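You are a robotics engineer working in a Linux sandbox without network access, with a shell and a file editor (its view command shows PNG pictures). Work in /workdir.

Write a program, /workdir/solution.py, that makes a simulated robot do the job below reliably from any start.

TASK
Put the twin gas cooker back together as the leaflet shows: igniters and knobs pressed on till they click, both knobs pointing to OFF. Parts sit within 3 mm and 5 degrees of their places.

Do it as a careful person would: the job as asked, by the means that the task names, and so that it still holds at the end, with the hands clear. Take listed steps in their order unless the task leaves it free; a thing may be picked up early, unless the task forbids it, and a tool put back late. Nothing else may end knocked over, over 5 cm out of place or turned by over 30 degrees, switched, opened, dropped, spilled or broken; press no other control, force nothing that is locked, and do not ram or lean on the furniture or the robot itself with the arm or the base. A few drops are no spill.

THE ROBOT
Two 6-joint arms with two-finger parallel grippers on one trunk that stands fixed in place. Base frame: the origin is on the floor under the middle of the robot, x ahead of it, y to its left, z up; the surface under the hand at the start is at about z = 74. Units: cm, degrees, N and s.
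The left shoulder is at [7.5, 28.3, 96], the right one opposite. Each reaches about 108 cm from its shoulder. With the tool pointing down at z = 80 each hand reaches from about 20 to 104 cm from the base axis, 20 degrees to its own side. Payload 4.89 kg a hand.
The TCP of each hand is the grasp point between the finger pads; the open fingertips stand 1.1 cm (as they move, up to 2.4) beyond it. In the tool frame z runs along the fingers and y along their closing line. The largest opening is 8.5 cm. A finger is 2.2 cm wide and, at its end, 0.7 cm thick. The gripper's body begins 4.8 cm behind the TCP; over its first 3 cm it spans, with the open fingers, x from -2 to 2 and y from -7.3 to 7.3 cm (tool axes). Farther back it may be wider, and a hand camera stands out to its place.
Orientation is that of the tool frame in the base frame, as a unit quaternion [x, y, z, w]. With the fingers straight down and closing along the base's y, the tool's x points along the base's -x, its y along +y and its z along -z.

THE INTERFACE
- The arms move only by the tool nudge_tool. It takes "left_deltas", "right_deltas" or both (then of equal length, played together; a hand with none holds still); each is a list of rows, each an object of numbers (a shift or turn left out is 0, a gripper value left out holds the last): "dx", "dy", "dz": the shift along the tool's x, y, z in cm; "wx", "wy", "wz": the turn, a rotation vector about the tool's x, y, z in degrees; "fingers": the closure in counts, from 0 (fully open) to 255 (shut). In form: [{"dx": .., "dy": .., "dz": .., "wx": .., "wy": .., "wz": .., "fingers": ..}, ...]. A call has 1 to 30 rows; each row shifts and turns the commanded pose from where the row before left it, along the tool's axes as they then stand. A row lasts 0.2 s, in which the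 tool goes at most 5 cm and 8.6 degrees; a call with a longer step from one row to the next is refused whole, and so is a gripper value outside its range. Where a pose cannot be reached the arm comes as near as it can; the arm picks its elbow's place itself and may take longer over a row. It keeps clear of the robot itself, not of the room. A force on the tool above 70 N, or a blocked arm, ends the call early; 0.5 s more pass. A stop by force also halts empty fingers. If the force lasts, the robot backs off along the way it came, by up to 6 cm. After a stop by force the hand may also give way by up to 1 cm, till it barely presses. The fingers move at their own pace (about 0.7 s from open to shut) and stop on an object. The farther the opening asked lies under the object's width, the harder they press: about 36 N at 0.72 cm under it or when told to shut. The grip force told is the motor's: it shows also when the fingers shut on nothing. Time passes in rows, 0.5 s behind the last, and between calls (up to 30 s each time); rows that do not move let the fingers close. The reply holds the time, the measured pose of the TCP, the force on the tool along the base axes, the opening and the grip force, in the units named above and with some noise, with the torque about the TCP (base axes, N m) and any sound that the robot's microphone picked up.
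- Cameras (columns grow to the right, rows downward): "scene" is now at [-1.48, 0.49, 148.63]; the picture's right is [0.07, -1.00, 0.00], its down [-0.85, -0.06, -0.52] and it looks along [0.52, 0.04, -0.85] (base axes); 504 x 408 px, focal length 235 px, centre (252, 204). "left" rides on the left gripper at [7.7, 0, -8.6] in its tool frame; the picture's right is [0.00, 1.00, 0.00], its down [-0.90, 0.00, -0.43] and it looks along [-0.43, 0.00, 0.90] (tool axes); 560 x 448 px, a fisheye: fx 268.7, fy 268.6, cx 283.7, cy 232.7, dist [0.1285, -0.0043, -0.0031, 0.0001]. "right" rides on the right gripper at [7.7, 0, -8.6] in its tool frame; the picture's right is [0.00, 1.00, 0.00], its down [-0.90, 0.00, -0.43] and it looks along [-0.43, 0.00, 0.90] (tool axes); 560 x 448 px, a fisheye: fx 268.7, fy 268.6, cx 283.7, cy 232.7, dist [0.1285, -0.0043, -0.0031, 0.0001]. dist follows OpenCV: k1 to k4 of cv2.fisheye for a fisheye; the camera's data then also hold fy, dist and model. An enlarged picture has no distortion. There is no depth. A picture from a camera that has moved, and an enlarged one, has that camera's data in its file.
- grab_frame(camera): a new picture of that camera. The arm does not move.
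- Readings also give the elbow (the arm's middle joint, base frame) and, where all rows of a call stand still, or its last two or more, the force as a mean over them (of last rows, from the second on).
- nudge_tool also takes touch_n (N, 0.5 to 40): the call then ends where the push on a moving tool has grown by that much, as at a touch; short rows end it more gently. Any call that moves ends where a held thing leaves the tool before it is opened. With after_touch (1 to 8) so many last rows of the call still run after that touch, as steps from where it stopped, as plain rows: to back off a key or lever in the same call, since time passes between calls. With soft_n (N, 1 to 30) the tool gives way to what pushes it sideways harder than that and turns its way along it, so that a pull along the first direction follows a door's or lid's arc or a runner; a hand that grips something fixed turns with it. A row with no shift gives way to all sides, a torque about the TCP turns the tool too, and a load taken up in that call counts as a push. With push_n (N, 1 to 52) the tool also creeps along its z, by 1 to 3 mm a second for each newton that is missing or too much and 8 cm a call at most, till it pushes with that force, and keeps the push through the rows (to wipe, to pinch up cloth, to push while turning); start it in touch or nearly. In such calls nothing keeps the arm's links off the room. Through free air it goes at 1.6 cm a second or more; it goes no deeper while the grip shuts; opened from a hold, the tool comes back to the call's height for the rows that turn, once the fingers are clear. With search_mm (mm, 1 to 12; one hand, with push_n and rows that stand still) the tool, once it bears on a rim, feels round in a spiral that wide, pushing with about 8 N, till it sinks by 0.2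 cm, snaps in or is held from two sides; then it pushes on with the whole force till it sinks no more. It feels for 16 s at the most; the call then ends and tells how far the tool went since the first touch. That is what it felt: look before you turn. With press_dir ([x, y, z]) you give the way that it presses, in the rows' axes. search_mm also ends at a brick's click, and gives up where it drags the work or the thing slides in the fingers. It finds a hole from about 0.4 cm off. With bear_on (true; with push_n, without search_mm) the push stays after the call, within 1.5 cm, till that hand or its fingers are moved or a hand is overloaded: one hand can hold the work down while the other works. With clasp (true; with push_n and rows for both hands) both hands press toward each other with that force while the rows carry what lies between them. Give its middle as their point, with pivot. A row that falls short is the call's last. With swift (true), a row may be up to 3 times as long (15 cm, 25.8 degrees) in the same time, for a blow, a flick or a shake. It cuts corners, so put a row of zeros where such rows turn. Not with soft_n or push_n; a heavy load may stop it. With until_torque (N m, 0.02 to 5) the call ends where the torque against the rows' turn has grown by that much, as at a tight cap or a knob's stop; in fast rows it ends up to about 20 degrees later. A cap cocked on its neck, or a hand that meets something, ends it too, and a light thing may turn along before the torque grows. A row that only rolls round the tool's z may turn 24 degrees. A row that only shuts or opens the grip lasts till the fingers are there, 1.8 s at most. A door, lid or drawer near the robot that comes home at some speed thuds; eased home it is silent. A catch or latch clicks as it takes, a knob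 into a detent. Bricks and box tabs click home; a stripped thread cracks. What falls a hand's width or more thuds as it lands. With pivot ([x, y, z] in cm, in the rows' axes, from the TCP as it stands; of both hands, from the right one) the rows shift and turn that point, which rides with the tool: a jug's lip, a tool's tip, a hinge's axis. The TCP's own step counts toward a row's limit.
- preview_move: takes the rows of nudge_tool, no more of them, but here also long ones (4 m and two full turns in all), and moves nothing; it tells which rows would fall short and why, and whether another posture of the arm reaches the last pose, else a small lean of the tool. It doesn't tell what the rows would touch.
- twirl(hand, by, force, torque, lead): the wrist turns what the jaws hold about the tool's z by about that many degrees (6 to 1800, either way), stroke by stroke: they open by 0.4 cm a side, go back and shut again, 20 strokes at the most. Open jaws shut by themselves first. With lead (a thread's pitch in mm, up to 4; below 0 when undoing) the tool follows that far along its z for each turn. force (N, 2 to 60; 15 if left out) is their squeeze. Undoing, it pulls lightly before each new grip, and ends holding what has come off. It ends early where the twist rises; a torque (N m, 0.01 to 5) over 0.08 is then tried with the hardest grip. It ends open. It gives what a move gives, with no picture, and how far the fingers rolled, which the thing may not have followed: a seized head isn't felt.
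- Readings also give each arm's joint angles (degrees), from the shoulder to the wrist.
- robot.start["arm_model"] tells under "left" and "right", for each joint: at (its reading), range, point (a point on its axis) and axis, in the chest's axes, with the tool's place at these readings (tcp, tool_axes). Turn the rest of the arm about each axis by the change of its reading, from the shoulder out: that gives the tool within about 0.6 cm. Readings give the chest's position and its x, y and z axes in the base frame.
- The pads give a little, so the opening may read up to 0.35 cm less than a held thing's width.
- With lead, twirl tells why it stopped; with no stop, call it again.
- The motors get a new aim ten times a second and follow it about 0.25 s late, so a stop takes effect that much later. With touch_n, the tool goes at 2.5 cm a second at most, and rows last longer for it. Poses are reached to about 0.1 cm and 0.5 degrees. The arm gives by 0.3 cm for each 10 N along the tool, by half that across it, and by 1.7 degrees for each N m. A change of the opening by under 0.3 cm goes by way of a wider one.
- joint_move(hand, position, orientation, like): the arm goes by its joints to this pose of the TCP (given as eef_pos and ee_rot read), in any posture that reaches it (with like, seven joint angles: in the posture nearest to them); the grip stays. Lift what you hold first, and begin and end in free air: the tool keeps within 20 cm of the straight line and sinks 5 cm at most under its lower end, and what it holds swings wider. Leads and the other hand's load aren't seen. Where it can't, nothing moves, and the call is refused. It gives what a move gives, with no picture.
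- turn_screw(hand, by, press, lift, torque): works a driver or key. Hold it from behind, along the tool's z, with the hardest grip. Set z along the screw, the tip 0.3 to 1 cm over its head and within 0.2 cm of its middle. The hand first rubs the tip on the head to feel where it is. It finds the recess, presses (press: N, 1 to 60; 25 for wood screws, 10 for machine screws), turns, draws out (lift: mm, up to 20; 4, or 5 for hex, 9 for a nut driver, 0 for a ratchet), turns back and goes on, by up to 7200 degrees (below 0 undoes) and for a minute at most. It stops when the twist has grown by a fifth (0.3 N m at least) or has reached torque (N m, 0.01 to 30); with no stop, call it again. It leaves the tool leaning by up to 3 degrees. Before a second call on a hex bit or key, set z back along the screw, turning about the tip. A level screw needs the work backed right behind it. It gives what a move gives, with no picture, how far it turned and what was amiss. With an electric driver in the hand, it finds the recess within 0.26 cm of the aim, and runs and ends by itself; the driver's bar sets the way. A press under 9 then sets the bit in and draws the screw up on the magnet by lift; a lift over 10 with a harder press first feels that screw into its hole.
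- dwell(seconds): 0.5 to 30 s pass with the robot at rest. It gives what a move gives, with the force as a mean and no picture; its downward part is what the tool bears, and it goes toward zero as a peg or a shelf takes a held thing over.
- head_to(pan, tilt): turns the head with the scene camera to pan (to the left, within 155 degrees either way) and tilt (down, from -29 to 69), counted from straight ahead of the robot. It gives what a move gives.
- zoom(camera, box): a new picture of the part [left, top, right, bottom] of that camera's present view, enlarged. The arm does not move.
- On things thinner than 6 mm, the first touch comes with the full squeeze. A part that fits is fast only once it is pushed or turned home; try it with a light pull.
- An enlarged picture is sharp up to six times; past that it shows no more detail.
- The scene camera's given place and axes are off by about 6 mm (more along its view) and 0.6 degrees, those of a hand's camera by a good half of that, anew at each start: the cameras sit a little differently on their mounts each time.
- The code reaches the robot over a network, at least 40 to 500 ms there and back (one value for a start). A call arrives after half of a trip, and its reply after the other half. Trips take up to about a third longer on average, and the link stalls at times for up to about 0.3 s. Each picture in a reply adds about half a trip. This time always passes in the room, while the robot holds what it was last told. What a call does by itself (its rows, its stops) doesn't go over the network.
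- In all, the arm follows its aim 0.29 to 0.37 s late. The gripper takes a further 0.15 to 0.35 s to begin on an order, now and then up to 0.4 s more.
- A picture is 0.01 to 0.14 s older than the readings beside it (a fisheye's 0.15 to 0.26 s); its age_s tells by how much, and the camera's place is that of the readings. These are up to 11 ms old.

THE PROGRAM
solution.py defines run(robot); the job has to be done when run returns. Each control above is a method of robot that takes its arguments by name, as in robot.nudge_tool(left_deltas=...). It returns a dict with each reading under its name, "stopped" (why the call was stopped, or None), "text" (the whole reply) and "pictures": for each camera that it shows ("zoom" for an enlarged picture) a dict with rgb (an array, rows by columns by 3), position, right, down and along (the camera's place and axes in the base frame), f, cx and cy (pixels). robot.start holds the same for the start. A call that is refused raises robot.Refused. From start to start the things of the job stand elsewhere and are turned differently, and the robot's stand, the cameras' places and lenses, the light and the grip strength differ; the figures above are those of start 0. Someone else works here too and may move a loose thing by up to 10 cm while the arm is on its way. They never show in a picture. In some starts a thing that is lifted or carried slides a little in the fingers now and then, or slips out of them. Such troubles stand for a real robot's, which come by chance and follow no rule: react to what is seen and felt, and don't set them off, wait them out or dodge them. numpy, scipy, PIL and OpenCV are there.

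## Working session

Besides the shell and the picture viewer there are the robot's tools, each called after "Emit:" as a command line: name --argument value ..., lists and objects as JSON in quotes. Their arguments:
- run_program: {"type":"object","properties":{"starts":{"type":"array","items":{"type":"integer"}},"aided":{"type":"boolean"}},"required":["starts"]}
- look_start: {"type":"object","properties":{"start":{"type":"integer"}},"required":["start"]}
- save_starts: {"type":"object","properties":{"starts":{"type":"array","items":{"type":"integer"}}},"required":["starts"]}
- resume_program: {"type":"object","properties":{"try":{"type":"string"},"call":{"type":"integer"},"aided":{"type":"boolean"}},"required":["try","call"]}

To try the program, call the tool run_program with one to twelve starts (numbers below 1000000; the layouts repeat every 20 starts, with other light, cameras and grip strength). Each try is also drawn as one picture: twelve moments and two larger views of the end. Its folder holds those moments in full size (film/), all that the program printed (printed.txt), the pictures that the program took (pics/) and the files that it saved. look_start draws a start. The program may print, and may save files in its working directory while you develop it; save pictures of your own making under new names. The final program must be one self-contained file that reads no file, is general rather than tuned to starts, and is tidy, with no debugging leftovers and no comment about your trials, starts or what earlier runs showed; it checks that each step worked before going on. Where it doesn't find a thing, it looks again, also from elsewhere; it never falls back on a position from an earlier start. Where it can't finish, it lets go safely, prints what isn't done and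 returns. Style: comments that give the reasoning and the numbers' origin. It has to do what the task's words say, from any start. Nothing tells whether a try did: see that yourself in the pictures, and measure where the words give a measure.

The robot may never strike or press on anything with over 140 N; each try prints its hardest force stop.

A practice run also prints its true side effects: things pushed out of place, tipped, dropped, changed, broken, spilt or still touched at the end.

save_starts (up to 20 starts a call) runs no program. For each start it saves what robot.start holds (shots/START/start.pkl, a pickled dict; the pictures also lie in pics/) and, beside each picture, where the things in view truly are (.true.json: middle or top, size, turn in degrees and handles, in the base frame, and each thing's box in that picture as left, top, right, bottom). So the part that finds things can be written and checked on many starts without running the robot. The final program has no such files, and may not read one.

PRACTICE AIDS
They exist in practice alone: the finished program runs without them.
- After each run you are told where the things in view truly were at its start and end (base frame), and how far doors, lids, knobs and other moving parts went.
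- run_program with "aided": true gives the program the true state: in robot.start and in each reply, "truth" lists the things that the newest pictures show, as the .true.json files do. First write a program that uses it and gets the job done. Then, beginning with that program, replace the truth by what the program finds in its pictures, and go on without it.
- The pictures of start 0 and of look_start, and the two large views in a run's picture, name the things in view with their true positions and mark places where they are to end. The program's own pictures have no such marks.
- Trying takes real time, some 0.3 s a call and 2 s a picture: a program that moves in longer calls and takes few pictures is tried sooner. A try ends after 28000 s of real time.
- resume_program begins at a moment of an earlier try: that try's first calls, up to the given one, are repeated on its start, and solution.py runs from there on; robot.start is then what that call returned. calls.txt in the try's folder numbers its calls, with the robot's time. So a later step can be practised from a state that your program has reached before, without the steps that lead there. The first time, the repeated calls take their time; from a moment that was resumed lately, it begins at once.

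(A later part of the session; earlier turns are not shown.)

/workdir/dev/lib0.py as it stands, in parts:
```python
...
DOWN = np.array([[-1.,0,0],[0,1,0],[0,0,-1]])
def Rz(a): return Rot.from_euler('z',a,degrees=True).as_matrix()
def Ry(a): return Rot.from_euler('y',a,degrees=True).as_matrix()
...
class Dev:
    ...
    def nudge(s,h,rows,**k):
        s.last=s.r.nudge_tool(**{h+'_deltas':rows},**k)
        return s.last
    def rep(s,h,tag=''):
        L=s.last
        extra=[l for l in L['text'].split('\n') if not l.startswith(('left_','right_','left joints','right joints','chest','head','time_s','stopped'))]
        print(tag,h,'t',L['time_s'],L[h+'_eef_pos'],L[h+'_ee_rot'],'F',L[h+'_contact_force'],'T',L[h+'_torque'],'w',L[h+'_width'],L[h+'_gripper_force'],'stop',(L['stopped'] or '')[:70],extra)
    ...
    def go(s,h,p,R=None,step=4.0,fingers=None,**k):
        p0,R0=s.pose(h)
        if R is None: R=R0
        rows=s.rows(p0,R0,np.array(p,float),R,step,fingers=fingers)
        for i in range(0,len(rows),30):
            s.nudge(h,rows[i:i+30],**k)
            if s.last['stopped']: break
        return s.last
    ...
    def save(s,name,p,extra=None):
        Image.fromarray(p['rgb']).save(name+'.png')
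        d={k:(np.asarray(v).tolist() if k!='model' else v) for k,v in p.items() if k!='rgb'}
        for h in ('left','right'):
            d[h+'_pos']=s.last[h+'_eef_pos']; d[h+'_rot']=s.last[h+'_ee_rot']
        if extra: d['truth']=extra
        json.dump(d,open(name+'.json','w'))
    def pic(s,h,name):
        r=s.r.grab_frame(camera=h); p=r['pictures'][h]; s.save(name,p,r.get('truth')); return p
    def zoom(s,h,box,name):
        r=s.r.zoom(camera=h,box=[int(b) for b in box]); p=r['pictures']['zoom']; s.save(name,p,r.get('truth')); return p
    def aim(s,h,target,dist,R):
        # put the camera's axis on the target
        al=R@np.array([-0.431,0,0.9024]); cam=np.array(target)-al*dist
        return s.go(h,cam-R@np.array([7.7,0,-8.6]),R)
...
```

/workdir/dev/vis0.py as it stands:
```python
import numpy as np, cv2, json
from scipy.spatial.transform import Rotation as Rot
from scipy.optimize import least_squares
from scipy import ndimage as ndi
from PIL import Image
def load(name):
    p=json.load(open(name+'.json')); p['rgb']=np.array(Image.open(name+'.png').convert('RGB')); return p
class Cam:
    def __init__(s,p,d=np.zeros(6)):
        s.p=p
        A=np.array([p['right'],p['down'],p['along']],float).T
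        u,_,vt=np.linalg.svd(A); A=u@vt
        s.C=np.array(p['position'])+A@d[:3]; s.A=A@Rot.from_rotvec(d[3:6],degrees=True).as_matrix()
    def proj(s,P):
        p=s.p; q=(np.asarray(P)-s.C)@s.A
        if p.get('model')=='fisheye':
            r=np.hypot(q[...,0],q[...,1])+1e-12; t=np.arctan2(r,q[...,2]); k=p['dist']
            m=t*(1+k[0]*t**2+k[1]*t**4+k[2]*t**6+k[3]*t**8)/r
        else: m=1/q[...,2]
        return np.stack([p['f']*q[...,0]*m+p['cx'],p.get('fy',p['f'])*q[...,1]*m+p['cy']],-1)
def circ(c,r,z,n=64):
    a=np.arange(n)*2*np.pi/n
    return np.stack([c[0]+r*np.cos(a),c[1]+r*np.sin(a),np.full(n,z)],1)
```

```bash
cd /workdir/dev; python3 - <<'EOF'
from vis0 import *
import pickle
for k in range(11):
    p=load(f'../runs/006_start0/v{k}_f')
    R=Rot.from_quat(p['right_rot']).as_matrix(); d=np.array(p['position'])-p['right_pos']
    A=np.array([p['right'],p['down'],p['along']]).T
    CA=np.array([[0,1,0],[-0.9024,0,-0.431],[-0.431,0,0.9024]]).T
    R2=A@CA.T
    print(k,(R2.T@d).round(3), (d-R2@[7.65,0,-8.57]).round(3), Rot.from_matrix(R.T@R2).as_rotvec(degrees=True).round(2))
for s in range(20):
    d=pickle.load(open(f'../shots/{s}/start.pkl','rb'))
    print(s,*[ (np.array(d['pictures'][h]['position'])-d[h+'_eef_pos']).round(2) for h in('left','right')], *[ (np.array(d['arm_model'][h]['tcp'])+d['chest position']-d[h+'_eef_pos']).round(2) for h in('left','right')], d['pictures']['left']['along'])
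EOF
```

```text
0 [ 7.729  0.111 -8.533] [-0.079  0.111 -0.037] [ 0.01  0.01 -0.02]
1 [ 7.727  0.071 -8.525] [-0.077  0.071 -0.045] [ 0.02 -0.   -0.03]
2 [ 7.609  0.061 -8.559] [-0.031  0.067 -0.012] [-0.03  0.07  0.01]
3 [ 7.801 -0.02  -8.521] [-0.093  0.12  -0.051] [ 0.04 -0.    0.03]
4 [ 7.728 -0.062 -8.517] [-0.015  0.098 -0.055] [-0.03  0.04  0.04]
5 [ 7.738  0.027 -8.505] [-0.088  0.047 -0.053] [ 0.06 -0.02 -0.01]
6 [ 7.721  0.101 -8.573] [-0.071  0.095 -0.032] [-0.03  0.    0.11]
7 [ 7.691  0.094 -8.512] [-0.061  0.094 -0.036] [0.   0.04 0.04]
8 [ 7.754  0.087 -8.516] [-0.086  0.087 -0.079] [ 0.   -0.04 -0.05]
9 [ 7.589  0.043 -8.538] [-0.043  0.051 -0.049] [-0.02  0.13  0.02]
10 [ 7.729  0.086 -8.498] [-0.099  0.087 -0.043] [ 0.03  0.02 -0.1 ]
0 [-7.55  0.03  8.57] [-7.72  0.1   8.52] [0.01 0.01 0.01] [-0.   -0.01  0.01] [ 4.310e-01 -7.000e-04 -9.024e-01]
1 [-7.58 -0.09  8.58] [-7.66  0.1   8.5 ] [ 0.01 -0.03 -0.01] [ 0.   -0.05 -0.  ] [ 0.4302  0.0012 -0.9027]
2 [-7.63  0.09  8.58] [-7.8   0.02  8.51] [-0.01  0.01 -0.02] [ 0.01  0.02 -0.03] [ 4.310e-01  5.000e-04 -9.024e-01]
3 [-7.72 -0.14  8.55] [-7.53  0.04  8.48] [-0.01  0.    0.  ] [ 0.   -0.    0.01] [ 4.303e-01 -1.000e-04 -9.026e-01]
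4 [-7.63  0.12  8.59] [-7.91  0.01  8.46] [ 0.    0.   -0.01] [-0.01  0.    0.  ] [ 0.4302 -0.     -0.9027]
5 [-7.58  0.01  8.56] [-7.74  0.13  8.52] [0.   0.01 0.  ] [ 0.01 -0.01  0.02] [ 4.289e-01 -3.000e-04 -9.033e-01]
6 [-7.62 -0.07  8.56] [-7.61  0.1   8.49] [ 0.02 -0.01 -0.01] [-0.02  0.    0.01] [ 4.302e-01 -4.000e-04 -9.028e-01]
7 [-7.68 -0.11  8.58] [-7.58  0.03  8.53] [0.01 0.   0.02] [ 0.02 -0.01  0.01] [ 4.294e-01  4.000e-04 -9.031e-01]
8 [-7.77 -0.06  8.59] [-7.64 -0.07  8.53] [-0.02 -0.03 -0.01] [-0.04  0.   -0.02] [ 4.295e-01  3.000e-04 -9.031e-01]
9 [-7.81  0.01  8.58] [-7.6  -0.12  8.5 ] [0.05 0.01 0.  ] [0.02 0.   0.  ] [ 4.301e-01  2.000e-04 -9.028e-01]
10 [-7.69  0.07  8.6 ] [-7.73 -0.08  8.54] [ 0.02 -0.01  0.03] [-0.01  0.01  0.02] [ 4.310e-01  8.000e-04 -9.024e-01]
11 [-7.56 -0.02  8.55] [-7.74  0.11  8.49] [-0.02  0.    0.01] [-0.02 -0.01  0.02] [ 4.312e-01 -2.000e-04 -9.023e-01]
12 [-7.69 -0.12  8.53] [-7.61  0.11  8.52] [-0.01 -0.01  0.  ] [-0.01 -0.03  0.01] [ 4.312e-01  1.000e-04 -9.023e-01]
13 [-7.75 -0.08  8.58] [-7.58 -0.03  8.54] [ 0.   -0.02  0.02] [0.   0.01 0.01] [ 0.4302 -0.0013 -0.9028]
14 [-7.58 -0.1   8.57] [-7.64  0.16  8.51] [-0.01  0.    0.  ] [0.01 0.01 0.  ] [ 4.313e-01  1.000e-04 -9.022e-01]
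15 [-7.57  0.05  8.57] [-7.8   0.1   8.48] [ 0.   -0.02  0.  ] [-0.01  0.01 -0.02] [ 4.309e-01 -2.000e-04 -9.024e-01]
16 [-7.68 -0.12  8.59] [-7.5   0.07  8.4 ] [-0.02  0.01  0.01] [-0.01  0.01  0.01] [ 4.300e-01  2.000e-04 -9.028e-01]
17 [-7.75  0.04  8.57] [-7.71 -0.09  8.55] [ 0.03 -0.02 -0.01] [-0.   -0.01  0.  ] [ 0.4302 -0.0016 -0.9027]
18 [-7.77 -0.09  8.58] [-7.57 -0.06  8.51] [-0.01 -0.04  0.01] [-0.01 -0.04  0.01] [ 4.297e-01 -5.000e-04 -9.030e-01]
19 [-7.55  0.    8.56] [-7.76  0.09  8.48] [0.   0.01 0.01] [-0.04  0.   -0.02] [ 4.299e-01 -1.000e-04 -9.029e-01]
```

```bash
cd /workdir/dev; cat > ba2.py <<'EOF'
from vis0 import *
import sys
kind=sys.argv[1]; var=sys.argv[2]; off=float(sys.argv[3])
pics=[load(f'../runs/006_start0/v{k}_{kind}') for k in range(11)]
CA=np.array([[0,1,0],[-0.9024,0,-0.431],[-0.431,0,0.9024]]).T
for p in pics:
    R=Rot.from_quat(p['right_rot']).as_matrix()
    A=np.array([p['right'],p['down'],p['along']]).T
    if var=='tcp': A=R@CA; p['right'],p['down'],p['along']=A.T
    if var in('tcp','mix'): p['position']=p['right_pos']+A@CA.T@[7.66,0,-8.57]
    p['cx']-=off;p['cy']-=off
def blobs(p):
    up=4
    im=cv2.resize(p['rgb'].astype(np.float32),None,fx=up,fy=up,interpolation=cv2.INTER_CUBIC)
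    y=(im[...,0]-im[...,2])/(im[...,0]+im[...,2]+10)
    m=(y>0.33).astype(np.uint8)
    m=cv2.morphologyEx(m,cv2.MORPH_CLOSE,np.ones((5,5)))
    cs,_=cv2.findContours(m,cv2.RETR_EXTERNAL,cv2.CHAIN_APPROX_NONE)
    return [((c[:,0]+0.5)/up-0.5) for c in cs if len(c)>20]
ang=np.arange(16)*np.pi/8; N=np.stack([np.cos(ang),np.sin(ang)])
names=['bx','by','yaw','jy','jr','jtop','py','px','pr','ptop','ztop','sx','sy','sr','stop']
x0=np.array([54.37,6,0,9,0.83,80.3,4.7,0,0.2,79.7,79,-11.3,9,0.27,79.9]+[0]*6,float)
def model(x):
    bx,by,yaw,jy,jr,jtop,py,px,pr,ptop,zt,sx,sy,sr,st=x[:15]
    R=Rot.from_euler('z',yaw,degrees=True).as_matrix()[:2,:2]
    out=[]
    for s in(1,-1):
        for (c,r,t,ch,z0) in(((0,s*jy),jr,jtop,0.12,zt),((px,s*py),pr,ptop,0.08,zt)):
            c=R@c+[bx,by]
            out.append(np.vstack([circ(c,r,z0),circ(c,r,t-ch),circ(c,r-ch,t)]))
    return out
bl=[blobs(p) for p in pics]
x=x0.copy()
for it,tol in enumerate((12,5,2.5)):
    obs=[]
    M=model(x)
    for i,p in enumerate(pics):
        c=Cam(p,x[15:21])
        for j,P in enumerate(M):
            h=(c.proj(P)@N).max(0)
            best=min(bl[i],key=lambda b:np.abs((b@N).max(0)-h).mean())
            hb=(best@N).max(0)
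            if np.abs(hb-h).max()<tol*(1 if kind=='z' else 0.6): obs.append((i,j,hb))
    def res(x):
        M=model(x); cs=[Cam(p,x[15:21]) for p in pics]
        return np.concatenate([(cs[i].proj(M[j])@N).max(0)-hb for i,j,hb in obs])
    r=least_squares(res,x,loss='soft_l1',f_scale=0.5); x=r.x
cen=r.fun.reshape(-1,16)@N.T/8
print(kind,var,off,len(obs),np.std(r.fun).round(3),'cen',cen.std().round(3),x[:11].round(3),x[15:].round(3))
EOF
for v in given mix tcp; do for o in 0 0.5; do python3 ba2.py z $v $o; done; done; for v in given mix tcp; do python3 ba2.py f $v 0; done
```

```text
z given 0.0 39 0.351 cen 0.24 [ 5.4368e+01  6.0150e+00 -1.9000e-02  9.0250e+00  8.3900e-01  8.0277e+01
  4.7140e+00 -0.0000e+00  2.2000e-01  7.9792e+01  7.8944e+01] [-0.138  0.086 -0.136  0.037  0.085 -0.043]
z given 0.5 39 0.347 cen 0.235 [ 5.4372e+01  6.0160e+00 -3.0000e-02  9.0290e+00  8.3900e-01  8.0278e+01
  4.7160e+00  0.0000e+00  2.2100e-01  7.9793e+01  7.8946e+01] [-0.146  0.082 -0.154  0.085  0.041 -0.027]
z mix 0.0 39 0.328 cen 0.207 [ 5.4425e+01  5.8900e+00 -3.6600e-01  9.0140e+00  8.3900e-01  8.0371e+01
  4.7090e+00 -1.0000e-03  2.2000e-01  7.9890e+01  7.9041e+01] [-0.106  0.06  -0.162 -0.003 -0.011  0.262]
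z mix 0.5 39 0.327 cen 0.205 [ 5.4430e+01  5.8900e+00 -3.7400e-01  9.0180e+00  8.3900e-01  8.0372e+01
  4.7110e+00 -1.0000e-03  2.2000e-01  7.9892e+01  7.9043e+01] [-0.113  0.056 -0.18   0.045 -0.055  0.276]
z tcp 0.0 39 0.385 cen 0.287 [ 5.4430e+01  5.9250e+00 -2.4700e-01  9.0390e+00  8.4000e-01  8.0359e+01
  4.7220e+00 -4.0000e-03  2.2000e-01  7.9876e+01  7.9024e+01] [-0.148  0.057 -0.212  0.018  0.089  0.141]
z tcp 0.5 39 0.382 cen 0.283 [ 5.4434e+01  5.9260e+00 -2.5600e-01  9.0440e+00  8.4100e-01  8.0360e+01
  4.7240e+00 -4.0000e-03  2.2000e-01  7.9877e+01  7.9026e+01] [-0.155  0.053 -0.231  0.065  0.044  0.156]
f given 0.0 38 0.298 cen 0.162 [ 5.4358e+01  6.0090e+00 -6.9000e-02  9.0170e+00  7.9000e-01  8.0280e+01
  4.7080e+00  1.0000e-02  1.6100e-01  7.9755e+01  7.9014e+01] [-0.122  0.066 -0.1   -0.092  0.142 -0.011]
f mix 0.0 38 0.284 cen 0.137 [ 5.4416e+01  5.8830e+00 -4.0600e-01  9.0040e+00  7.8900e-01  8.0367e+01
  4.7020e+00  6.0000e-03  1.6000e-01  7.9844e+01  7.9102e+01] [-0.081  0.047 -0.112 -0.117  0.031  0.28 ]
f tcp 0.0 38 0.303 cen 0.171 [ 5.4421e+01  5.9160e+00 -2.9900e-01  9.0280e+00  7.9000e-01  8.0357e+01
  4.7130e+00  4.0000e-03  1.6000e-01  7.9829e+01  7.9087e+01] [-0.111  0.044 -0.159 -0.096  0.105  0.17 ]
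```

```bash
cd /workdir/dev; cat > e5.py <<'EOF'
def run(robot):
    D=Dev(robot)
    def still(h,n=3): D.nudge(h,[{'dx':0}]*n)
    b=[t for t in robot.start['truth'] if t['name']=='cooker body'][0]
    J=np.array([b['centre'][0]+2,b['centre'][1]])
    D.save('scene',robot.start['pictures']['scene'],robot.start['truth'])
    R=Ry(10)@DOWN
    for h,s in(('left',1),('right',-1)):
        D.go(h,[J[0]-1,J[1]+s*36,110],R); still(h); D.pic(h,h+'_side')
    for h,s in(('left',1),('right',-1)):
        D.go(h,[J[0]-6,J[1],108],R); still(h); D.rep(h); D.pic(h,h+'_front')
        for k,(yaw,tilt,dy) in enumerate(((0,0,0),(70,10,-4),(-70,10,4))):
            D.aim(h,[J[0]-7,J[1]+dy,79],29,Rz(yaw)@Ry(tilt)@DOWN); still(h); D.rep(h)
            D.zoom(h,[284-160,233-185,284+160,233+71],h+'_cal%d'%k)
            if h=='left': D.pic(h,h+'_calf%d'%k)
        D.go(h,[45,s*52,106],DOWN)
    r=robot.grab_frame(camera='scene'); D.save('scene2',r['pictures']['scene'],r['truth'])
EOF
cat lib0.py e5.py > ../solution.py
```

```text
(no output)
```

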